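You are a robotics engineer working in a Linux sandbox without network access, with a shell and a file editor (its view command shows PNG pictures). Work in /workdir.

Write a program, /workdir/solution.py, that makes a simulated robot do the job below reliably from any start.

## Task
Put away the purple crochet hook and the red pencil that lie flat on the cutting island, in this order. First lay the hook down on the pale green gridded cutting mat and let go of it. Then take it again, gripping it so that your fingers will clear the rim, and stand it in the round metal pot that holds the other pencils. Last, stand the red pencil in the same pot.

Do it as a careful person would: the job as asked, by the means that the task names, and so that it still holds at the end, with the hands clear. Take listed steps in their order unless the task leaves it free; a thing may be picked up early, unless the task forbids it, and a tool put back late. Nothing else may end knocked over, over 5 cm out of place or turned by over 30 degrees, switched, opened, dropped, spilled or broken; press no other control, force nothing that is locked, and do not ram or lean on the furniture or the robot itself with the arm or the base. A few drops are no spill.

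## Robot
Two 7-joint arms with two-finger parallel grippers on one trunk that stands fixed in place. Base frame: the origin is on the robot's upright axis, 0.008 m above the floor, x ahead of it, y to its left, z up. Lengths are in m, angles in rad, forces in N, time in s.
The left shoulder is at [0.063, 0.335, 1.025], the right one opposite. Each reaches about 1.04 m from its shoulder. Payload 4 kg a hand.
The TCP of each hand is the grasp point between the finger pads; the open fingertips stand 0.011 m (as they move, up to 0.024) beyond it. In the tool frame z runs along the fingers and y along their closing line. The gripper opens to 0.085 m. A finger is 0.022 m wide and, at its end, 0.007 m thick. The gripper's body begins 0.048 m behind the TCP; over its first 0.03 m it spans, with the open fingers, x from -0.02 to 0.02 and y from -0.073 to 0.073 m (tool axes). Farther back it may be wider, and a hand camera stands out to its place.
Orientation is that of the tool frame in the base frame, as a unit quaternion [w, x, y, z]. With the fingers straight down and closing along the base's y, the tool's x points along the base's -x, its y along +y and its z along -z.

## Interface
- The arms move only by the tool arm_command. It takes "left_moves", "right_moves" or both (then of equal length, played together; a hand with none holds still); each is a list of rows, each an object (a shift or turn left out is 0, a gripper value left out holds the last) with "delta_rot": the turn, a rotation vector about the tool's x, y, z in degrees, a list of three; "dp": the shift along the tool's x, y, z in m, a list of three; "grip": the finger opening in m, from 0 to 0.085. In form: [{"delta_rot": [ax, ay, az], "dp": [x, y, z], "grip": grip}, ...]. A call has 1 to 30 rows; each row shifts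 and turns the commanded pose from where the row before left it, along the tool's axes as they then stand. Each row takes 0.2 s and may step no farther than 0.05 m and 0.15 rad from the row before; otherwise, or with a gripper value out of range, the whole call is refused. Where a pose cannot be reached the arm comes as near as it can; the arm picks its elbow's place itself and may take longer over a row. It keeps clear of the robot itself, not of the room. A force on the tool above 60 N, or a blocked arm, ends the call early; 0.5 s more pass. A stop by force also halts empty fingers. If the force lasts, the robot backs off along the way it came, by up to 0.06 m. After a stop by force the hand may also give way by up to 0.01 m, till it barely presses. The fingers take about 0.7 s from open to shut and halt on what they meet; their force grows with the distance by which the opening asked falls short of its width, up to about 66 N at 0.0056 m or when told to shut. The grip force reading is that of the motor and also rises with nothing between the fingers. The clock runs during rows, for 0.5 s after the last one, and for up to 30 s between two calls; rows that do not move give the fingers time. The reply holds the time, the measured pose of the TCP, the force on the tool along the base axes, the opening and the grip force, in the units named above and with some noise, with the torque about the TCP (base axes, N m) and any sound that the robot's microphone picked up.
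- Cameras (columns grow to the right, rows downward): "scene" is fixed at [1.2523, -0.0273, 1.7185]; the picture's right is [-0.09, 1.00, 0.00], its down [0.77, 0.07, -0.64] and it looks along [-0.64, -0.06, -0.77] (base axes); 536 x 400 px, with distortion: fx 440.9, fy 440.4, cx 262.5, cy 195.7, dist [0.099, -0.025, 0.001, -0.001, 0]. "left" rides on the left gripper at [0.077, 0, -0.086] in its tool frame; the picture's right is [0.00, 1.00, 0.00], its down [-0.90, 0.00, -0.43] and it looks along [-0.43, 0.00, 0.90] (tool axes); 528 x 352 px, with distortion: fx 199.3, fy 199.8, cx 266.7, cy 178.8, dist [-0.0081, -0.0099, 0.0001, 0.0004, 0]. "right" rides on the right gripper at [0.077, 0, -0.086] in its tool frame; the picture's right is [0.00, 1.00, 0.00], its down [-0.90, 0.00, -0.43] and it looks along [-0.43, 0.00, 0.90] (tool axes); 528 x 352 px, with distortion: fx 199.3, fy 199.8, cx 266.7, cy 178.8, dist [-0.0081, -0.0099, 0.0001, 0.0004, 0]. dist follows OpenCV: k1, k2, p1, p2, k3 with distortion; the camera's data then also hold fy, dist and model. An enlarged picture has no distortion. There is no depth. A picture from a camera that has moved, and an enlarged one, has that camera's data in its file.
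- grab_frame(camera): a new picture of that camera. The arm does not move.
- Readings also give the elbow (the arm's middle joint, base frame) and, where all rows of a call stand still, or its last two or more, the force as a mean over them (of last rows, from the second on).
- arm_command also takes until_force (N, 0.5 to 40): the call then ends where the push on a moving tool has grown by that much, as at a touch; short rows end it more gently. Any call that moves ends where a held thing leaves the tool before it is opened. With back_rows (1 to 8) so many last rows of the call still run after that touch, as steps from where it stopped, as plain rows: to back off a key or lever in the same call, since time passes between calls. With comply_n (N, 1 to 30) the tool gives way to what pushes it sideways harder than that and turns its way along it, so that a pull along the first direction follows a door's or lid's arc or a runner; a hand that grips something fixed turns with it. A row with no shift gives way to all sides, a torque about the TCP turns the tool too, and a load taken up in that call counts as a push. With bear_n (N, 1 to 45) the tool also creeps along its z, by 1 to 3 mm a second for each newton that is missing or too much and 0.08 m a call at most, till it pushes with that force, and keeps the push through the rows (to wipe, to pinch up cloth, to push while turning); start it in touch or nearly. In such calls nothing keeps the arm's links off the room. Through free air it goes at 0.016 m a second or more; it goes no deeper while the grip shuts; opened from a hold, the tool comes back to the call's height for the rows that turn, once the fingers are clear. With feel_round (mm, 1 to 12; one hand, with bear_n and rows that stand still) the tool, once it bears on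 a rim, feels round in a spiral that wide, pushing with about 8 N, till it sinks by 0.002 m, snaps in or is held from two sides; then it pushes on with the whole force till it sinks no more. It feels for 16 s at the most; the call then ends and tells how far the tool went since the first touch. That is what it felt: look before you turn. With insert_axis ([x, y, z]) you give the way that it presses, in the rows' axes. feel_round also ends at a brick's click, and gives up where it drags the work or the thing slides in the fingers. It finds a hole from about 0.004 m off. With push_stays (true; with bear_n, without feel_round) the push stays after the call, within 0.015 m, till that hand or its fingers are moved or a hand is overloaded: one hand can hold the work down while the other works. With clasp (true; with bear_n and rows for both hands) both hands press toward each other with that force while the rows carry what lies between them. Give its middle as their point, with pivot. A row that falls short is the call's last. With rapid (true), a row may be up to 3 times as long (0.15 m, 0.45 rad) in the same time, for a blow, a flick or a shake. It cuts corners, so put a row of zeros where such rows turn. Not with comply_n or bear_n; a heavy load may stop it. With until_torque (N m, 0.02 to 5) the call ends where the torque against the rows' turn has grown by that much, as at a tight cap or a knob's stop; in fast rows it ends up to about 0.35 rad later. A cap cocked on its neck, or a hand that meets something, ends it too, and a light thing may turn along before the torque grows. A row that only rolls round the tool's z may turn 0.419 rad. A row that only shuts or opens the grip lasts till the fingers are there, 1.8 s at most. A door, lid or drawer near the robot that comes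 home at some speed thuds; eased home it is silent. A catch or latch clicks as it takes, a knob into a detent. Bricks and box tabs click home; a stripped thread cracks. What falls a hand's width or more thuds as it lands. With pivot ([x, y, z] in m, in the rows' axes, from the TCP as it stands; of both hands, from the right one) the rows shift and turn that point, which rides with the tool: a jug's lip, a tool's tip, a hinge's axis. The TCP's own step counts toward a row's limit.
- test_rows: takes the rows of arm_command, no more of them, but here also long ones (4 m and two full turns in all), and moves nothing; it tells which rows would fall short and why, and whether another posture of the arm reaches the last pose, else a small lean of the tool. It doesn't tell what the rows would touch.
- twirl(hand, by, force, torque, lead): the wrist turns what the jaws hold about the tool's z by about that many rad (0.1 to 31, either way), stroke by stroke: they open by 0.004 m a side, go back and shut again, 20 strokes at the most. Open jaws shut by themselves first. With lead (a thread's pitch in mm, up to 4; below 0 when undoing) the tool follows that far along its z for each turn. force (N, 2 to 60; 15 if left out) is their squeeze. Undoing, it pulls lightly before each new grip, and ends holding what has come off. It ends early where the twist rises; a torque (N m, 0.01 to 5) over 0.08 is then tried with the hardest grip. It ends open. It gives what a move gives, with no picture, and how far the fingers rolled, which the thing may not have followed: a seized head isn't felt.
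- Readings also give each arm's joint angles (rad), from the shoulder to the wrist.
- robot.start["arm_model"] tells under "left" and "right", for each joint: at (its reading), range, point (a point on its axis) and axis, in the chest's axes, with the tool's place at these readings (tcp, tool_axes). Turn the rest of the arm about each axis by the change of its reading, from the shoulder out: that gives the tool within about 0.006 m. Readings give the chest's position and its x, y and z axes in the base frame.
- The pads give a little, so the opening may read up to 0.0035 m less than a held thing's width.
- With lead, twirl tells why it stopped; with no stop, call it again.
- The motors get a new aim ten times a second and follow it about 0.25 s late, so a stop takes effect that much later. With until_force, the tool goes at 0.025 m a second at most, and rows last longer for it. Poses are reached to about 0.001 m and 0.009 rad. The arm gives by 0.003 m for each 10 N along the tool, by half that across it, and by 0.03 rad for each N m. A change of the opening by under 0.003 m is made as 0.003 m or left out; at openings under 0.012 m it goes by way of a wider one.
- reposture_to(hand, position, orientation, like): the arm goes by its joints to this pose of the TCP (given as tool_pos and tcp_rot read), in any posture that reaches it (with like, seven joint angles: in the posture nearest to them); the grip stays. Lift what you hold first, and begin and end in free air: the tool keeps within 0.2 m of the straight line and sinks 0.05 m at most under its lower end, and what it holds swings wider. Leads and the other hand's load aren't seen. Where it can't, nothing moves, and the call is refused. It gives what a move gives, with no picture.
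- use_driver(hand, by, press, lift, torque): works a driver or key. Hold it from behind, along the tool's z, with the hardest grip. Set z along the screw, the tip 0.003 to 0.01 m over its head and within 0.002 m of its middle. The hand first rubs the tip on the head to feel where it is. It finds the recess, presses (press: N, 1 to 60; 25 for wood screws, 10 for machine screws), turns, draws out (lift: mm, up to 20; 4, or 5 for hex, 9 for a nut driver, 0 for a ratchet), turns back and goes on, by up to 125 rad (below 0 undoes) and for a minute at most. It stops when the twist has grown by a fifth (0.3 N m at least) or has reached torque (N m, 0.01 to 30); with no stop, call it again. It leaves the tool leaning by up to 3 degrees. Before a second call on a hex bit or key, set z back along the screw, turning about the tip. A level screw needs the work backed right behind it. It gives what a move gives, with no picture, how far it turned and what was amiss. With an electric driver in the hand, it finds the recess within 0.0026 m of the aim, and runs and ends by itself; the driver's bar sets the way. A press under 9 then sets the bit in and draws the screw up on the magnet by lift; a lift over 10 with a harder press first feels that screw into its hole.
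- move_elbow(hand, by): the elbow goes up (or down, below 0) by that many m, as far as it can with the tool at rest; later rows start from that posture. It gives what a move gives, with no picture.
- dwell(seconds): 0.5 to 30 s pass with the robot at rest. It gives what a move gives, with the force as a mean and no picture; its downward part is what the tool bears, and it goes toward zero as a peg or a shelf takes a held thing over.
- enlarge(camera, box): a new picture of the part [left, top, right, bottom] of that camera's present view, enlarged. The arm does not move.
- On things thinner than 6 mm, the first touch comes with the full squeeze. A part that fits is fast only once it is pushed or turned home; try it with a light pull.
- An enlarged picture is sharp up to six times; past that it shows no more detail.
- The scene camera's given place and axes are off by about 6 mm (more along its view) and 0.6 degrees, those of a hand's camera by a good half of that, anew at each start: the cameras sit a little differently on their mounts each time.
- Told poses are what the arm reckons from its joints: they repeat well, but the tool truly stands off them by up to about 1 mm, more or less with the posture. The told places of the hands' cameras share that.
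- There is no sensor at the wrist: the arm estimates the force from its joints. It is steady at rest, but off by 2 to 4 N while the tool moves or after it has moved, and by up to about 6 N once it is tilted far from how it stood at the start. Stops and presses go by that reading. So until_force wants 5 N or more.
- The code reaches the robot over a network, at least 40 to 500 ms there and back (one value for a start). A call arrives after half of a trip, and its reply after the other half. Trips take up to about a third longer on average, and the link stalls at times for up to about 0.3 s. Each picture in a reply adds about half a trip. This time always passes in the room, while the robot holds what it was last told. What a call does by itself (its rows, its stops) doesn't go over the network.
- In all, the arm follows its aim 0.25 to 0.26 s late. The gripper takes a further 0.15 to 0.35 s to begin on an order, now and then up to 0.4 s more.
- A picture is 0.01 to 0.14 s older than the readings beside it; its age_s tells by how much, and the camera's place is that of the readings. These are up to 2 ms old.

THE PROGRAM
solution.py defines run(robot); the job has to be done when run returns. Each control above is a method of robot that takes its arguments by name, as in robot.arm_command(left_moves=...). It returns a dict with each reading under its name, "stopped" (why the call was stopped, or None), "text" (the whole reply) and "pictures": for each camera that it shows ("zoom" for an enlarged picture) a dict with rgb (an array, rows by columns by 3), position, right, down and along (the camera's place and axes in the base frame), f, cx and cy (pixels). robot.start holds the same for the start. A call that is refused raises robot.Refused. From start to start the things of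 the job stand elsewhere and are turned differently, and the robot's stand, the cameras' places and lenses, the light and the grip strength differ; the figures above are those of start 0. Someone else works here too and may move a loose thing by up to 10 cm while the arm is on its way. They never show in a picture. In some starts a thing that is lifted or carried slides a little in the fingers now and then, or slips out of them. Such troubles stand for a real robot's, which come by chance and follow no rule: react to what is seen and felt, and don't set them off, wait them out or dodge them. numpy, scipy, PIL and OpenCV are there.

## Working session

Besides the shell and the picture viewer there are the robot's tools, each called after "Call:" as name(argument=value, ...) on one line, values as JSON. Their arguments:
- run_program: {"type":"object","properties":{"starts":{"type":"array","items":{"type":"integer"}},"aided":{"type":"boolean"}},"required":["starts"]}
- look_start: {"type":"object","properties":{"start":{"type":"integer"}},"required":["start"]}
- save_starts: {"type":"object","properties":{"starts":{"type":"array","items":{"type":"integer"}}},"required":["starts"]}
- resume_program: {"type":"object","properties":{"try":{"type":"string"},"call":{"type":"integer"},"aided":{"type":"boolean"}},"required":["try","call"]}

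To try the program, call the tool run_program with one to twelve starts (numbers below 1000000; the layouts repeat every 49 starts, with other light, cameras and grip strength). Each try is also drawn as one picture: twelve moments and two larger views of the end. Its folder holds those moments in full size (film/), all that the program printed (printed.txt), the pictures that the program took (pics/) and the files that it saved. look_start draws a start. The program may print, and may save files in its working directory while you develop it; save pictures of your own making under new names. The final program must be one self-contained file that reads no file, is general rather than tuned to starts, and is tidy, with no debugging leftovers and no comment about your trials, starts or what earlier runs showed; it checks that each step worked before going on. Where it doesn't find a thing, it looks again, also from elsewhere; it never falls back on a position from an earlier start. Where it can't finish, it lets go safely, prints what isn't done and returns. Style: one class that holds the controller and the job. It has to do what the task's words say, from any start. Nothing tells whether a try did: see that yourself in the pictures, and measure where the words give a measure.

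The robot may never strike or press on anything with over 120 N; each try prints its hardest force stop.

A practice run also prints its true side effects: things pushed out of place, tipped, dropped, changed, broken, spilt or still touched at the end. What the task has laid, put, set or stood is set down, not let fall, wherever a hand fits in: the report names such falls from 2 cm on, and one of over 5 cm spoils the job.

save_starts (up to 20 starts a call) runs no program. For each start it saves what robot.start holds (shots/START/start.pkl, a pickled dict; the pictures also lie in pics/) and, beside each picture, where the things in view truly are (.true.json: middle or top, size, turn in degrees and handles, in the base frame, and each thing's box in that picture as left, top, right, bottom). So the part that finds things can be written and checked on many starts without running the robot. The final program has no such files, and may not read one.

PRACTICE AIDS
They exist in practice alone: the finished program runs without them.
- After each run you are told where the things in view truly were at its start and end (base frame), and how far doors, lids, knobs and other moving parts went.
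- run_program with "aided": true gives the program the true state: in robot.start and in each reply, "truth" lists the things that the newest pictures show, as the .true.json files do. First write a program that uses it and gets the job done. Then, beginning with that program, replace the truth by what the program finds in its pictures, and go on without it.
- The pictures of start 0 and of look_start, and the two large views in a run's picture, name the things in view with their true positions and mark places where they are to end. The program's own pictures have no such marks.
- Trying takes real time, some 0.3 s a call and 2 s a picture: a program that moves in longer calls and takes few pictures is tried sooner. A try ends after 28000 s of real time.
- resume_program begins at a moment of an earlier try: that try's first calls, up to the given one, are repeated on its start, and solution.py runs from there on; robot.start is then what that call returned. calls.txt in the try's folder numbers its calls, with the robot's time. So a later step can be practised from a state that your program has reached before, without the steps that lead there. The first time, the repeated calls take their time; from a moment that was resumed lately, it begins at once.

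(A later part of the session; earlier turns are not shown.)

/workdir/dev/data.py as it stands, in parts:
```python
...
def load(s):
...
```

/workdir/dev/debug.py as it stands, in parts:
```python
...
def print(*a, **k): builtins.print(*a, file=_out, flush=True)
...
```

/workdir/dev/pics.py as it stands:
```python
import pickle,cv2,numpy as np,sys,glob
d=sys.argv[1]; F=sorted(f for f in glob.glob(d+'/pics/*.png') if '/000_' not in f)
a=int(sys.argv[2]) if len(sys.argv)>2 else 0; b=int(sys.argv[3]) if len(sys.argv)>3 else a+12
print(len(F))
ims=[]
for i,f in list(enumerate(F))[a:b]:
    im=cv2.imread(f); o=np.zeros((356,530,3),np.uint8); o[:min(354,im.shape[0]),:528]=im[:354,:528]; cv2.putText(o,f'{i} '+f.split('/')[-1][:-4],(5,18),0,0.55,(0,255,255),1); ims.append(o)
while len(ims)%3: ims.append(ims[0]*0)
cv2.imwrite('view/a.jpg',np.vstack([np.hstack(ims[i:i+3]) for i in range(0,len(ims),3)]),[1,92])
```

```bash
cd /workdir; cat runs/009_start*/dbg.txt | cut -c1-260
```

```text
[19 26] find_pot [0.69   0.158  0.9216] [0.54 0.25] [ 0.   0.  -0.4]
[19 26] find_rod hook [ 0.7233  0.0507  0.9271 -1.7993] [ 9.   10.    0.99 -0.34] err al -1.5 ac -0.5 z 0.1 an -0.1
[19 26] find_rod pencil [0.6449 0.0135 0.9256 1.6647] [ 9.   11.    0.99  0.92] err al -0.9 ac -0.3 z -0.4 an -0.6
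[33 70] find_pot [0.69   0.158  0.9216] [0.56 0.3 ] [ 0.   0.  -0.4]
[33 70] find_pencils 6
[33 70] choose_grasp hook right reach 0.030 turn 0 pitch -25 roll 0 [ 0.6 12.7]
[41 89] find_rod hook [ 0.725   0.0524  0.9271 -1.7976] [ 1.    1.    0.99 -0.28] err al -3.6 ac 0.8 z 0.1 an 0.0
[43 94] touch True [ 0.7188  0.0235  0.9478 -1.7977 -0.4363 -0.002 ] q[ 0.2  1.1 -0.7  0.6  0.3  1.3 -2.3] F[0.0, 1.1, 1.5] w0.0284
[47 100] pick [ 0.7193  0.0227  0.9837 -1.7985 -0.4382 -0.0059] q[ 0.2  1.1 -0.7  0.5  0.3  1.4 -2.3] F[-0.2, 1.2, -0.1] w0.0121 (array([ 0.708, -0.023,  0.962]), np.float64(4.485496177625427), 0)
[52 109] touch True [ 0.6656 -0.3048  0.955  -1.1193 -0.4273 -0.0106] q[-0.3  1.1 -0.8  0.6  0.3  1.7 -1.3] F[-0.3, 0.9, 1.5] w0.0121
[55 113] choose_grasp hook left reach 0.014 turn 0 pitch 50 roll 0 [0.  5.1]
[62 132] find_rod hook [ 0.6544 -0.2822  0.9301 -1.1177] [ 1.    1.    0.99 -0.17] err al 0.9 ac -0.1 z 0.1 an -0.0
[65 138] touch True [ 0.6555 -0.284   0.9497 -1.12    0.8733 -0.002 ] q[ 0.5  1.  -0.4  1.  -0.1  0.4  0.6] F[3.4, 0.4, 2.3] w0.0284
[68 143] pick [ 0.6555 -0.2848  0.9855 -1.119   0.8698 -0.0041] q[ 0.5  1.  -0.4  0.9 -0.1  0.5  0.6] F[1.4, -1.5, 0.5] w0.0121 (array([ 0.686, -0.348,  0.965]), np.float64(-1.1344640137963142), 0)
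[70 146] !! travel: stopped in row 7 (left hand): the held thing left the tool; the commanded pose is now the measured one
Traceback (most recent call last):
  File "solution.py", line 1056, in run
    try: j.run()
         ~~~~~^^
  File "solution.py", line 983, in run
    self.put_down()
    ~~~~~~~~~~~~~^^
  File "solution.py", line 973, in put_down
    self.stand(path)
    ~~~~~~~~~~^^^^^^
  File "solution.py", line 1023, in g
    try: r = f(self, *a, **k)
             ~^^^^^^^^^^^^^^^
  File "solution.py", line 957, in stand
    self.travel(hand, path[0])
    ~~~~~~~~~~~^^^^^^^^^^^^^^^
  File "solution.py", line 1023, in g
    try: r = f(self, *a, **k)
             ~^^^^^^^^^^^^^^^
  File "solution.py", line 242, in travel
    self.go_round(hand, goal)
    ~~~~~~~~~~~~~^^^^^^^^^^^^
  File "solution.py", line 254, in go_round
    return self.go(hand, route, 0.03)
           ~~~~~~~^^^^^^^^^^^^^^^^^^^
  File "solution.py", line 228, in go
    raise Trouble(stopped)
<run_path>.Trouble: stopped in row 7 (left hand): the held thing left the tool; the commanded pose is now the measured one

END 145.7 70 standing set() cpu 37.768484202
[19 19] find_pot [ 0.472 -0.074  0.925] [0.5 0.3] [-3. -1.  0.]
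[19 19] find_rod pencil [ 0.6096 -0.1395  0.929   3.0755] [2.   3.   0.97 0.59] err al 0.3 ac -0.7 z 0.0 an 0.2
[19 19] find_rod hook [ 0.7145 -0.1223  0.9305  2.3679] [11.   11.    0.99  0.43] err al 1.7 ac 0.7 z 0.5 an -0.3
[30 56] find_pot [ 0.472 -0.075  0.925] [0.52 0.28] [-3. -2.  0.]
[30 56] find_pencils 6
[30 56] choose_grasp hook right reach 0.030 turn 180 pitch 0 roll 0 [ 1.4 15.1]
[35 68] find_rod hook [ 0.7134 -0.121   0.9305  2.3756] [1.   1.   0.99 0.28] err al 3.4 ac 1.1 z 0.5 an 0.1
[37 72] touch True [ 0.6926 -0.0997  0.9491 -0.7688 -0.0011 -0.0082] q[ 0.3  1.  -0.1  0.5  0.1  1.6 -1.1] F[0.6, -0.7, 1.6] w0.0285
[40 76] pick [ 0.692  -0.1     0.9842 -0.7599 -0.003  -0.0074] q[ 0.3  1.  -0.1  0.4  0.1  1.7 -1.1] F[-0.1, -1.0, -0.2] w0.0122 (array([ 0.663, -0.072,  0.964]), np.float64(2.3911010752322315), 0)
[45 85] touch True [ 0.7713 -0.1625  0.9539 -1.6762 -0.0024 -0.18  ] q[ 0.3  1.1  0.1  0.4 -0.   1.5 -1.9] F[-0.7, -0.6, 1.8] w0.0122
[48 89] choose_grasp hook right reach 0.014 turn 0 pitch 60 roll 0 [0.6 2.7]
[53 103] find_rod hook [ 0.7699 -0.1942  0.9335  1.4421] [1.   1.   0.99 0.73] err al 0.9 ac 1.9 z 0.5 an 0.6
[55 108] touch True [ 0.7698 -0.1965  0.9487  1.4416  1.0476 -0.0027] q[-0.5  1.4 -1.3  0.7  0.3  1.3  1.4] F[-0.6, -1.9, 2.1] w0.0275
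[58 111] pick [ 0.7696 -0.1969  0.9847  1.4421  1.0434 -0.0005] q[-0.4  1.4 -1.3  0.6  0.2  1.3  1.4] F[0.6, -0.8, -1.4] w0.0122 (array([ 0.781, -0.123,  0.968]), np.float64(1.4311699866353502), 0)
[63 128] touch True [ 0.4703 -0.0775  1.0782  2.6232 -0.456   0.0126] q[ 0.1  0.5 -1.1  1.5  0.9  1.5  1.3] F[-0.8, 1.6, 3.0] w0.0122
[75 145] find_pot [ 0.472 -0.074  0.925] [0.53 0.27] [-3. -1.  0.]
[75 145] find_standing hook 1.00
[75 145] find_pencils 6
[75 145] choose_grasp pencil right reach 0.062 turn 180 pitch -25 roll 0 [ 1.3 24.2]
[79 156] find_rod pencil [ 0.6089 -0.1398  0.929   3.0794] [1.   1.   1.   0.44] err al 1.0 ac -0.1 z 0.0 an 0.4
[81 160] touch True [ 0.5471 -0.1359  0.9516 -0.064  -0.4376 -0.0022] q[ 0.   1.  -0.8  0.8  0.4  1.9 -0.7] F[0.7, -1.5, 0.7] w0.0250
[84 164] pick [ 0.5472 -0.1359  0.9875 -0.062  -0.4376 -0.0026] q[ 0.1  1.  -0.8  0.7  0.4  2.  -0.7] F[0.1, -0.8, -1.6] w0.0090 (array([ 0.53 , -0.134,  0.964]), np.float64(-3.2114058236695664), 90)
[89 176] touch True [ 0.783  -0.0813  0.9552 -1.675  -0.4354 -0.1686] q[ 0.1  1.1 -0.6  0.6  0.1  1.2 -1.9] F[-0.2, -0.2, 2.0] w0.0090
[92 179] choose_grasp pencil right reach 0.014 turn 0 pitch 60 roll 0 [ 0.5 13.4]
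[98 196] find_rod pencil [ 0.7805 -0.1425  0.932   1.4795] [1.   1.   0.99 0.08] err al 0.9 ac 2.3 z 0.0 an 0.8
[100 200] touch True [ 0.7794 -0.1432  0.9489  1.4739  1.0552 -0.0024] q[-0.3  1.5 -1.6  0.6  0.5  1.3  1.3] F[-0.4, -0.4, 2.1] w0.0250
[103 204] pick [ 0.7794 -0.143   0.9849  1.4729  1.0449 -0.0058] q[-0.3  1.4 -1.6  0.5  0.5  1.4  1.3] F[-1.2, -2.1, -1.1] w0.0090 (array([ 0.789, -0.063,  0.967]), np.float64(1.4486232791552935), 90)
[109 221] touch True [ 0.4354 -0.0933  1.0874  1.9085 -0.3967  0.2162] q[ 0.3  0.4 -0.9  1.4  0.7  1.6  0.7] F[1.3, -0.6, 1.8] w0.0090
[121 236] find_pot [ 0.472 -0.074  0.925] [0.49 0.27] [-3. -1.  0.]
[121 236] find_standing hook 1.00
[121 236] find_standing pencil 1.00
[121 236] find_pencils 5
END 240.4 123 standing {'pencil', 'hook'} cpu 53.652743468
```

View /workdir/runs/009_start1/film.png

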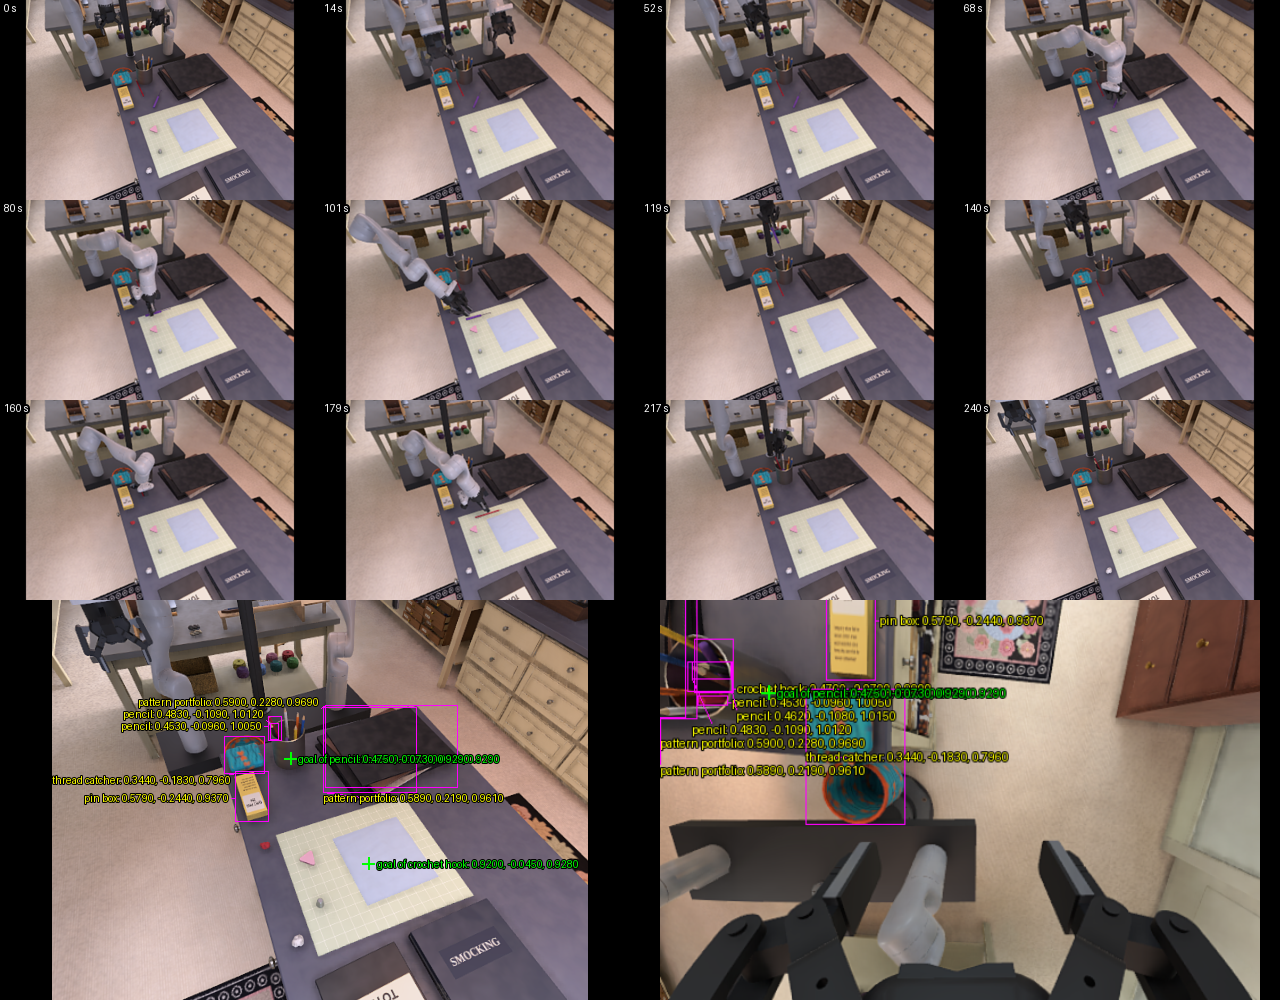

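```bash
cd /workdir && python3 dev/pics.py runs/009_start1 16 28
```

```text
28
```

View /workdir/view/a.jpg

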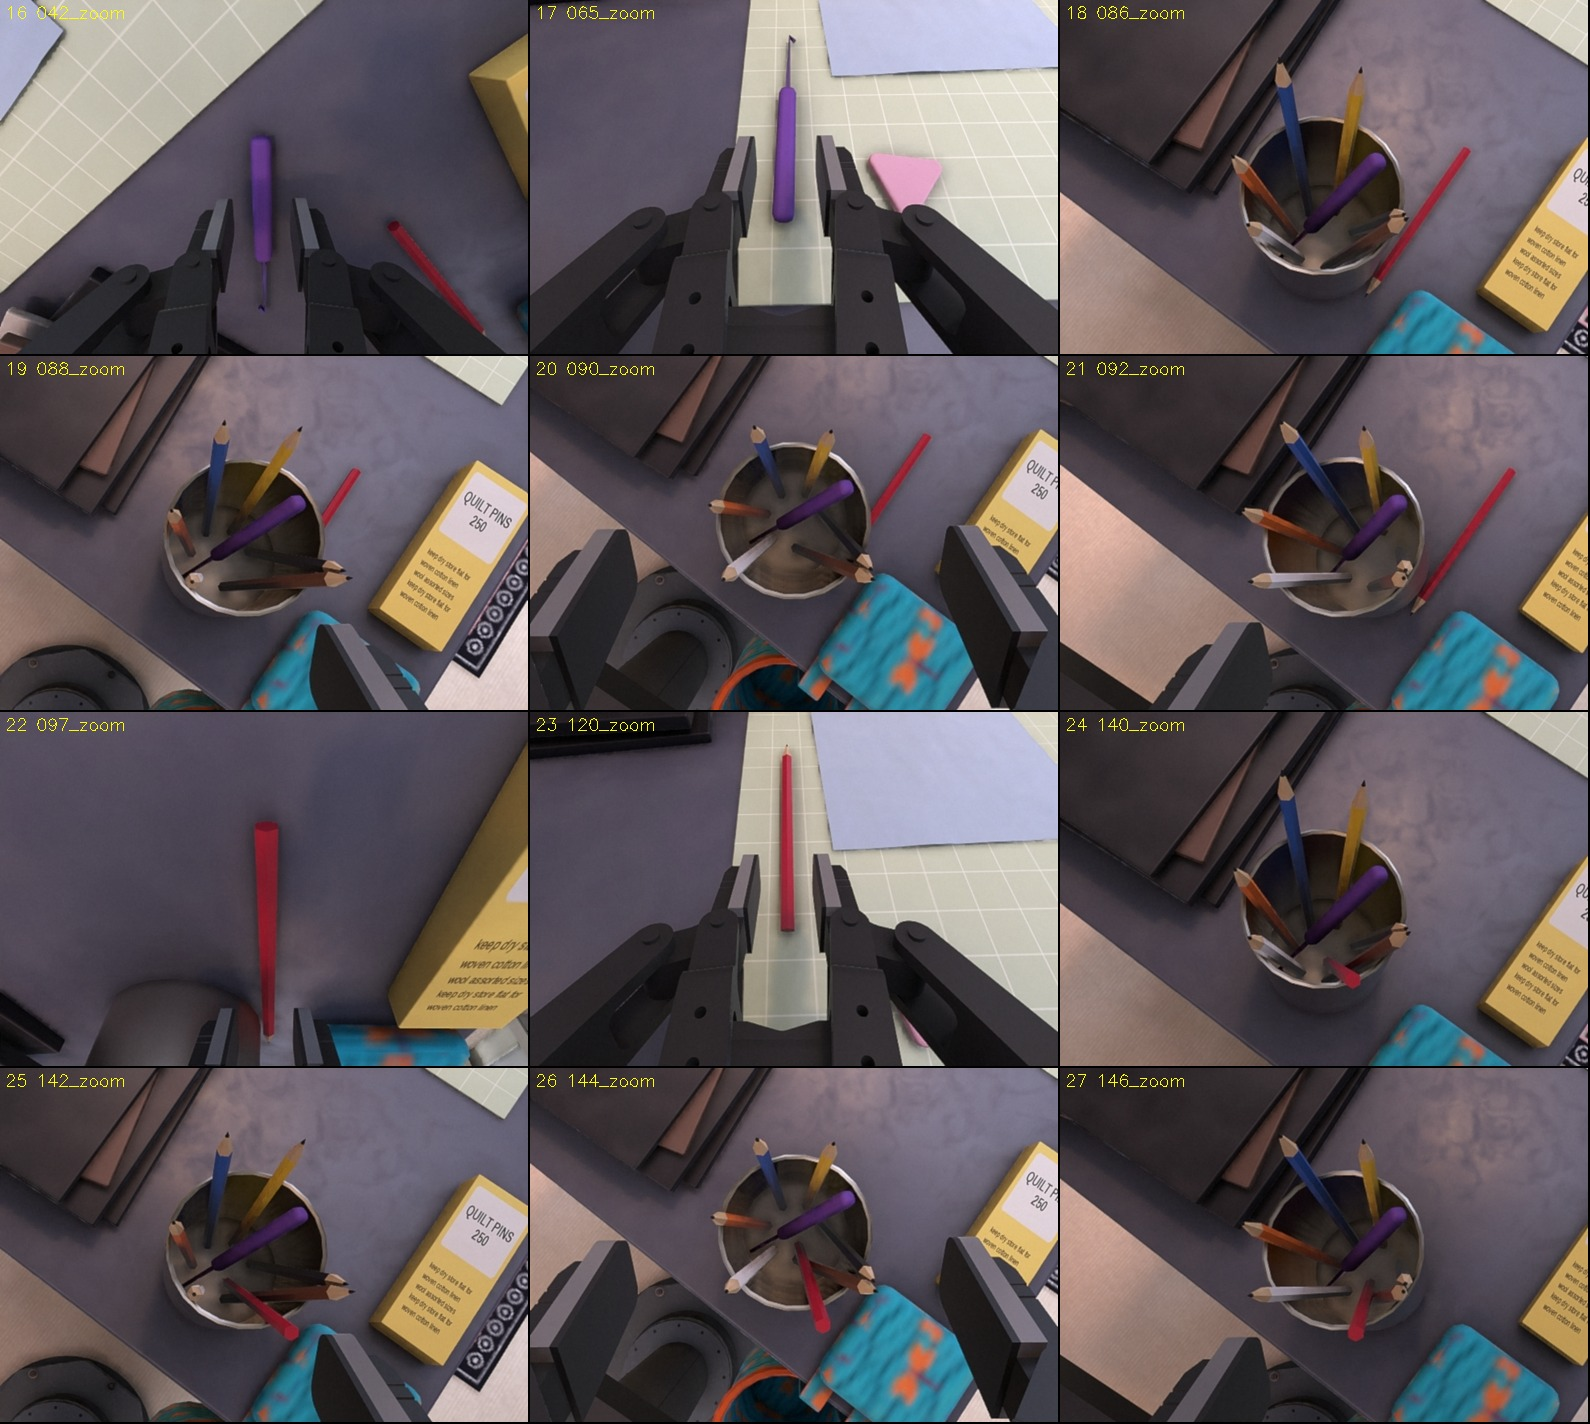

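```bash
cd /workdir && cat > dev/track.py <<'E'
import pickle,sys,numpy as np
d=sys.argv[1]; a,b=int(sys.argv[2]),int(sys.argv[3]); what=sys.argv[4] if len(sys.argv)>4 else 'crochet hook'
start,log,keep=pickle.load(open(d+'/log.pkl','rb'))
for i,(n,k,r,tag) in enumerate(log,1):
    if a<=i<=b:
        T=[t for t in r.get('truth',[]) if 'centre' in t and (t['name']==what or what=='red' and t['name']=='pencil' and t['size'][2]==0.16)]
        print(i,n[:8],tag[-22:],r.get('clock'),*[(r[h+'_tool_pos'],r[h+'_grip_width'],r[h+'_grip_force']) for h in ('left','right') if h+'_tool_pos' in r and (abs(r[h+'_tool_pos'][1])<0.41)],[(t['centre'],t['yaw'],t['tilt'],t['foot_top_z']) for t in T],(r.get('stopped') or '')[:60], [l for l in r['text'].split('\n') if 'sound' in l or 'hear' in l])
E
python3 dev/track.py runs/009_start1 60 68; python3 dev/track.py runs/009_start1 107 114 red; python3 dev/track.py runs/009_start0 62 70; python3 - <<'E'
import pickle
start,log,keep=pickle.load(open('/workdir/runs/009_start0/log.pkl','rb'))
print(log[-1][2]['text'])
E
```

```text
60 arm_comm /stand/travel 118.8 ([0.4092, -0.0971, 1.2667], 0.0122, 68.8) [([0.449, -0.089, 1.201], 62.0, 101, [1.13, 1.271])]  []
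61 arm_comm /stand 124.5 ([0.4711, -0.0766, 1.0856], 0.0122, 68.9) [([0.482, -0.08, 1.009], 60.0, 86, [0.936, 1.083])]  []
62 arm_comm /stand 125.3 ([0.4706, -0.0778, 1.0849], 0.0122, 68.5) [([0.482, -0.082, 1.009], 60.0, 86, [0.936, 1.082])]  []
63 arm_comm /stand/touch 127.5 ([0.4703, -0.0775, 1.0782], 0.0122, 68.3) [([0.481, -0.081, 1.002], 60.0, 86, [0.929, 1.075])] stopped in row 8 (right hand): the force on the tool changed []
64 arm_comm /stand 129.2 ([0.4711, -0.0778, 1.078], 0.0237, 0.1) [([0.474, -0.072, 0.99], -45.0, 97, [0.927, 1.052])]  []
65 arm_comm /stand 132.2 ([0.4427, -0.0868, 1.1616], 0.0237, 0.0) [([0.474, -0.072, 0.99], -45.0, 97, [0.927, 1.052])]  []
66 test_row and/inspect_pot/travel None [([0.474, -0.072, 0.99], -45.0, 97, [0.927, 1.052])]  []
67 arm_comm and/inspect_pot/travel 139.0 ([0.3744, -0.1353, 1.2263], 0.0237, 0.0) [([0.474, -0.072, 0.99], -45.0, 97, [0.927, 1.052])]  []
68 arm_comm /stand/inspect_pot 140.4 ([0.3742, -0.135, 1.2254], 0.0848, 0.0) [([0.474, -0.072, 0.99], -45.0, 97, [0.927, 1.052])]  []
107 arm_comm /stand 217.4 ([0.4346, -0.0918, 1.0951], 0.009, 68.8) [([0.455, -0.092, 1.014], -161.0, 165, [0.936, 1.093]), ([0.461, -0.039, 1.009], -95.0, 8, [0.929, 1.089])]  []
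108 arm_comm /stand 218.2 ([0.4358, -0.0927, 1.0956], 0.009, 68.0) [([0.456, -0.093, 1.015], -161.0, 165, [0.936, 1.094]), ([0.461, -0.039, 1.009], -95.0, 8, [0.929, 1.089])]  []
109 arm_comm /stand/touch 220.9 ([0.4354, -0.0933, 1.0874], 0.009, 68.5) [([0.456, -0.094, 1.006], -161.0, 165, [0.928, 1.085]), ([0.461, -0.039, 1.009], -95.0, 8, [0.929, 1.089])] stopped in row 9 (right hand): the force on the tool changed []
110 arm_comm /stand 222.2 ([0.4354, -0.0933, 1.0874], 0.0198, 0.1) [([0.454, -0.097, 1.005], 180.0, 162, [0.927, 1.083]), ([0.461, -0.039, 1.009], -95.0, 8, [0.929, 1.089])]  []
111 arm_comm /stand 225.0 ([0.4259, -0.092, 1.1736], 0.0198, 0.0) [([0.453, -0.096, 1.005], 179.0, 162, [0.927, 1.083]), ([0.461, -0.039, 1.009], -95.0, 8, [0.929, 1.089])]  []
112 test_row and/inspect_pot/travel None [([0.453, -0.096, 1.005], 179.0, 162, [0.927, 1.083]), ([0.461, -0.039, 1.009], -95.0, 8, [0.929, 1.089])]  []
113 arm_comm and/inspect_pot/travel 230.7 ([0.3743, -0.1348, 1.2246], 0.0198, 0.0) [([0.453, -0.096, 1.005], 179.0, 162, [0.927, 1.083]), ([0.461, -0.039, 1.009], -95.0, 8, [0.929, 1.089])]  []
114 arm_comm /stand/inspect_pot 232.3 ([0.3738, -0.1345, 1.2248], 0.0851, 0.0) [([0.453, -0.096, 1.005], 179.0, 162, [0.927, 1.083]), ([0.461, -0.039, 1.009], -95.0, 8, [0.929, 1.089])]  []
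62 enlarge /pick None [([0.686, -0.347, 0.93], -154.0, 0, [0.925, 0.936])]  []
63 arm_comm /pick 134.4 ([0.6559, -0.2856, 0.9603], 0.0284, 0.0) [([0.686, -0.347, 0.93], -154.0, 0, [0.925, 0.936])]  []
64 arm_comm /pick 135.4 ([0.6555, -0.2843, 0.9595], 0.0284, 0.0) [([0.686, -0.347, 0.93], -154.0, 0, [0.925, 0.936])]  []
65 arm_comm /pick/touch 138.3 ([0.6555, -0.284, 0.9497], 0.0284, 0.0) [([0.686, -0.347, 0.93], -154.0, 0, [0.925, 0.936])] stopped in row 10 (left hand): the force on the tool changed []
66 arm_comm /pick 139.4 ([0.6557, -0.2841, 0.9505], 0.0284, 0.1) [([0.686, -0.347, 0.93], -154.0, 0, [0.925, 0.936])]  []
67 arm_comm /pick 141.1 ([0.6558, -0.2841, 0.9508], 0.0121, 65.7) [([0.686, -0.347, 0.93], -155.0, 0, [0.925, 0.936])]  []
68 arm_comm /pick 142.7 ([0.6555, -0.2848, 0.9855], 0.0121, 65.7) [([0.686, -0.348, 0.965], -155.0, 0, [0.96, 0.971])]  []
69 test_row /stand/travel None [([0.686, -0.347, 0.965], -155.0, 0, [0.96, 0.971])]  []
70 arm_comm /stand/travel 145.7 ([0.6241, -0.1444, 1.05], 0.0, 48.4) [([0.666, -0.204, 0.93], -129.0, 0, [0.925, 0.936])] stopped in row 7 (left hand): the held thing left the tool;  []
clock: 145.7
left_tool_pos: [0.6241, -0.1444, 1.05]
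left_tcp_rot: [0.146, 0.889, -0.279, 0.332]
left_contact_force: [1.2, -0.6, 0.7]
left_moment: [0.23, -0.15, -0.07]
left_grip_width: 0.0
left_grip_force: 48.4
left_joint angles: [0.717, 0.576, 0.049, 1.316, -0.099, 0.508, -0.01]
left_elbow: [0.237, 0.1829, 1.377]
right_tool_pos: [0.3218, -0.4193, 1.2602]
right_tcp_rot: [0.0, 0.995, 0.002, 0.101]
right_contact_force: [0.3, 0.1, 0.9]
right_moment: [-0.04, -0.04, -0.02]
right_grip_width: 0.0284
right_grip_force: 0.0
right_joint angles: [-2.046, 0.356, -2.239, 1.312, 0.328, 1.834, -0.075]
right_elbow: [-0.0191, -0.4489, 1.4208]
left joints allow a turn about the tool's z of: [3.84, -3.665]
chest position: [0.0, 0.0001, 1.0247]
chest axes: [[1.0, 0.0, 0.0], [0.0, 1.0, 0.0], [0.0, 0.0, 1.0]]
stopped in row 7 (left hand): the held thing left the tool; the commanded pose is now the measured one
```

```bash
cd /workdir && tail -n +31 runs/005_start0/printed.txt | cut -c1-250; python3 dev/pics.py runs/005_start0 0 12
```

```text
rest 59.4 None [0.6908, -0.0932, 0.943] F [-0.3, -0.3, -0.9] w 0.0301 0.0 [-0.466, 1.08, -0.897, 1.335, -0.396, 0.723, 1.658]
up 61.2 None [0.6908, -0.0931, 0.943] F [-0.3, -0.1, -0.9] w 0.0301 0.2 [-0.466, 1.08, -0.897, 1.335, -0.396, 0.723, 1.658]
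up 62.2 None [0.6912, -0.0943, 0.9442] F [-0.7, 0.8, -0.9] w 0.0301 0.1 [-0.468, 1.079, -0.897, 1.333, -0.396, 0.726, 1.656]
up 63.1 None [0.6909, -0.0941, 0.9453] F [-0.8, 0.8, -1.4] w 0.0301 0.1 [-0.468, 1.079, -0.897, 1.333, -0.396, 0.728, 1.656]
nominal [ 0.69051455 -0.09340633  0.94352628]
shut 64.8 None [0.691, -0.0941, 0.9454] F [-0.7, 0.6, -1.3] w 0.0059 64.2 [-0.468, 1.077, -0.897, 1.333, -0.396, 0.728, 1.656]
go err [-0.5 -0.1  0. ] [-0.002  0.002  0.001] 66.9 stopped in row 4 (right hand): the held thing left the tool; the commanded pose is now the measured one [0.6905, -0.0942, 0.9754] F [-0.5, 1.4, -1.4] w 0.0 52.9 [-0.468, 1.028, -0.899, 1.314, -0.4, 
[{'name': 'crochet hook', 'centre': [0.709, -0.023, 0.927], 'size': [0.012, 0.146, 0.011], 'yaw': 167.0, 'tilt': 0, 'foot_top_z': [0.922, 0.933]}]
go err [-0.2 -0.3  0.9] [-0.002  0.003  0.   ] 69.3 None [0.6683, -0.1918, 1.1463] F [0.5, 1.6, -1.5] w 0.0 52.5 [-0.623, 0.81, -0.93, 1.094, -0.412, 1.192, 1.426]
go err [ -6.1 -27.2 -27.9] [-0.002 -0.868 -0.003] 71.5 None [0.6737, -0.17, 1.1675] F [-0.1, 1.1, -0.5] w 0.0 52.3 [0.086, 0.929, -0.506, 0.051, 0.127, 2.023, 1.044]
[]
go err [ 0.2  0.2 -0.6] [ 0.004 -0.005  0.001] 74.8 None [0.6687, -0.1913, 1.1448] F [-0.9, 1.1, -0.5] w 0.0 52.3 [-0.625, 0.808, -0.929, 1.105, -0.419, 1.182, 1.433]
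go err [-1.1 -0.5 -0.4] [-0.006  0.004  0.003] 76.6 None [0.6899, -0.0946, 0.975] F [-1.0, 1.7, -0.9] w 0.0 52.5 [-0.466, 1.028, -0.899, 1.312, -0.396, 0.773, 1.609]
go err [-0.1  0.9  2.5] [ 0.001 -0.005 -0.003] 78.0 None [0.6909, -0.0932, 0.9489] F [-0.6, 1.1, 3.0] w 0.0 55.9 [-0.471, 1.075, -0.906, 1.337, -0.394, 0.723, 1.649]
open 79.4 None [0.6909, -0.0942, 0.9466] F [-0.7, 1.4, -0.7] w 0.0248 0.1 [-0.469, 1.073, -0.901, 1.339, -0.391, 0.721, 1.648]
go err [-0.5  0.4  0.2] [ 0.004  0.007 -0.001] 81.0 None [0.6905, -0.0937, 1.0956] F [-0.2, 1.8, -1.4] w 0.0248 0.4 [-0.44, 0.86, -0.895, 1.159, -0.4, 0.965, 1.41]
14
```

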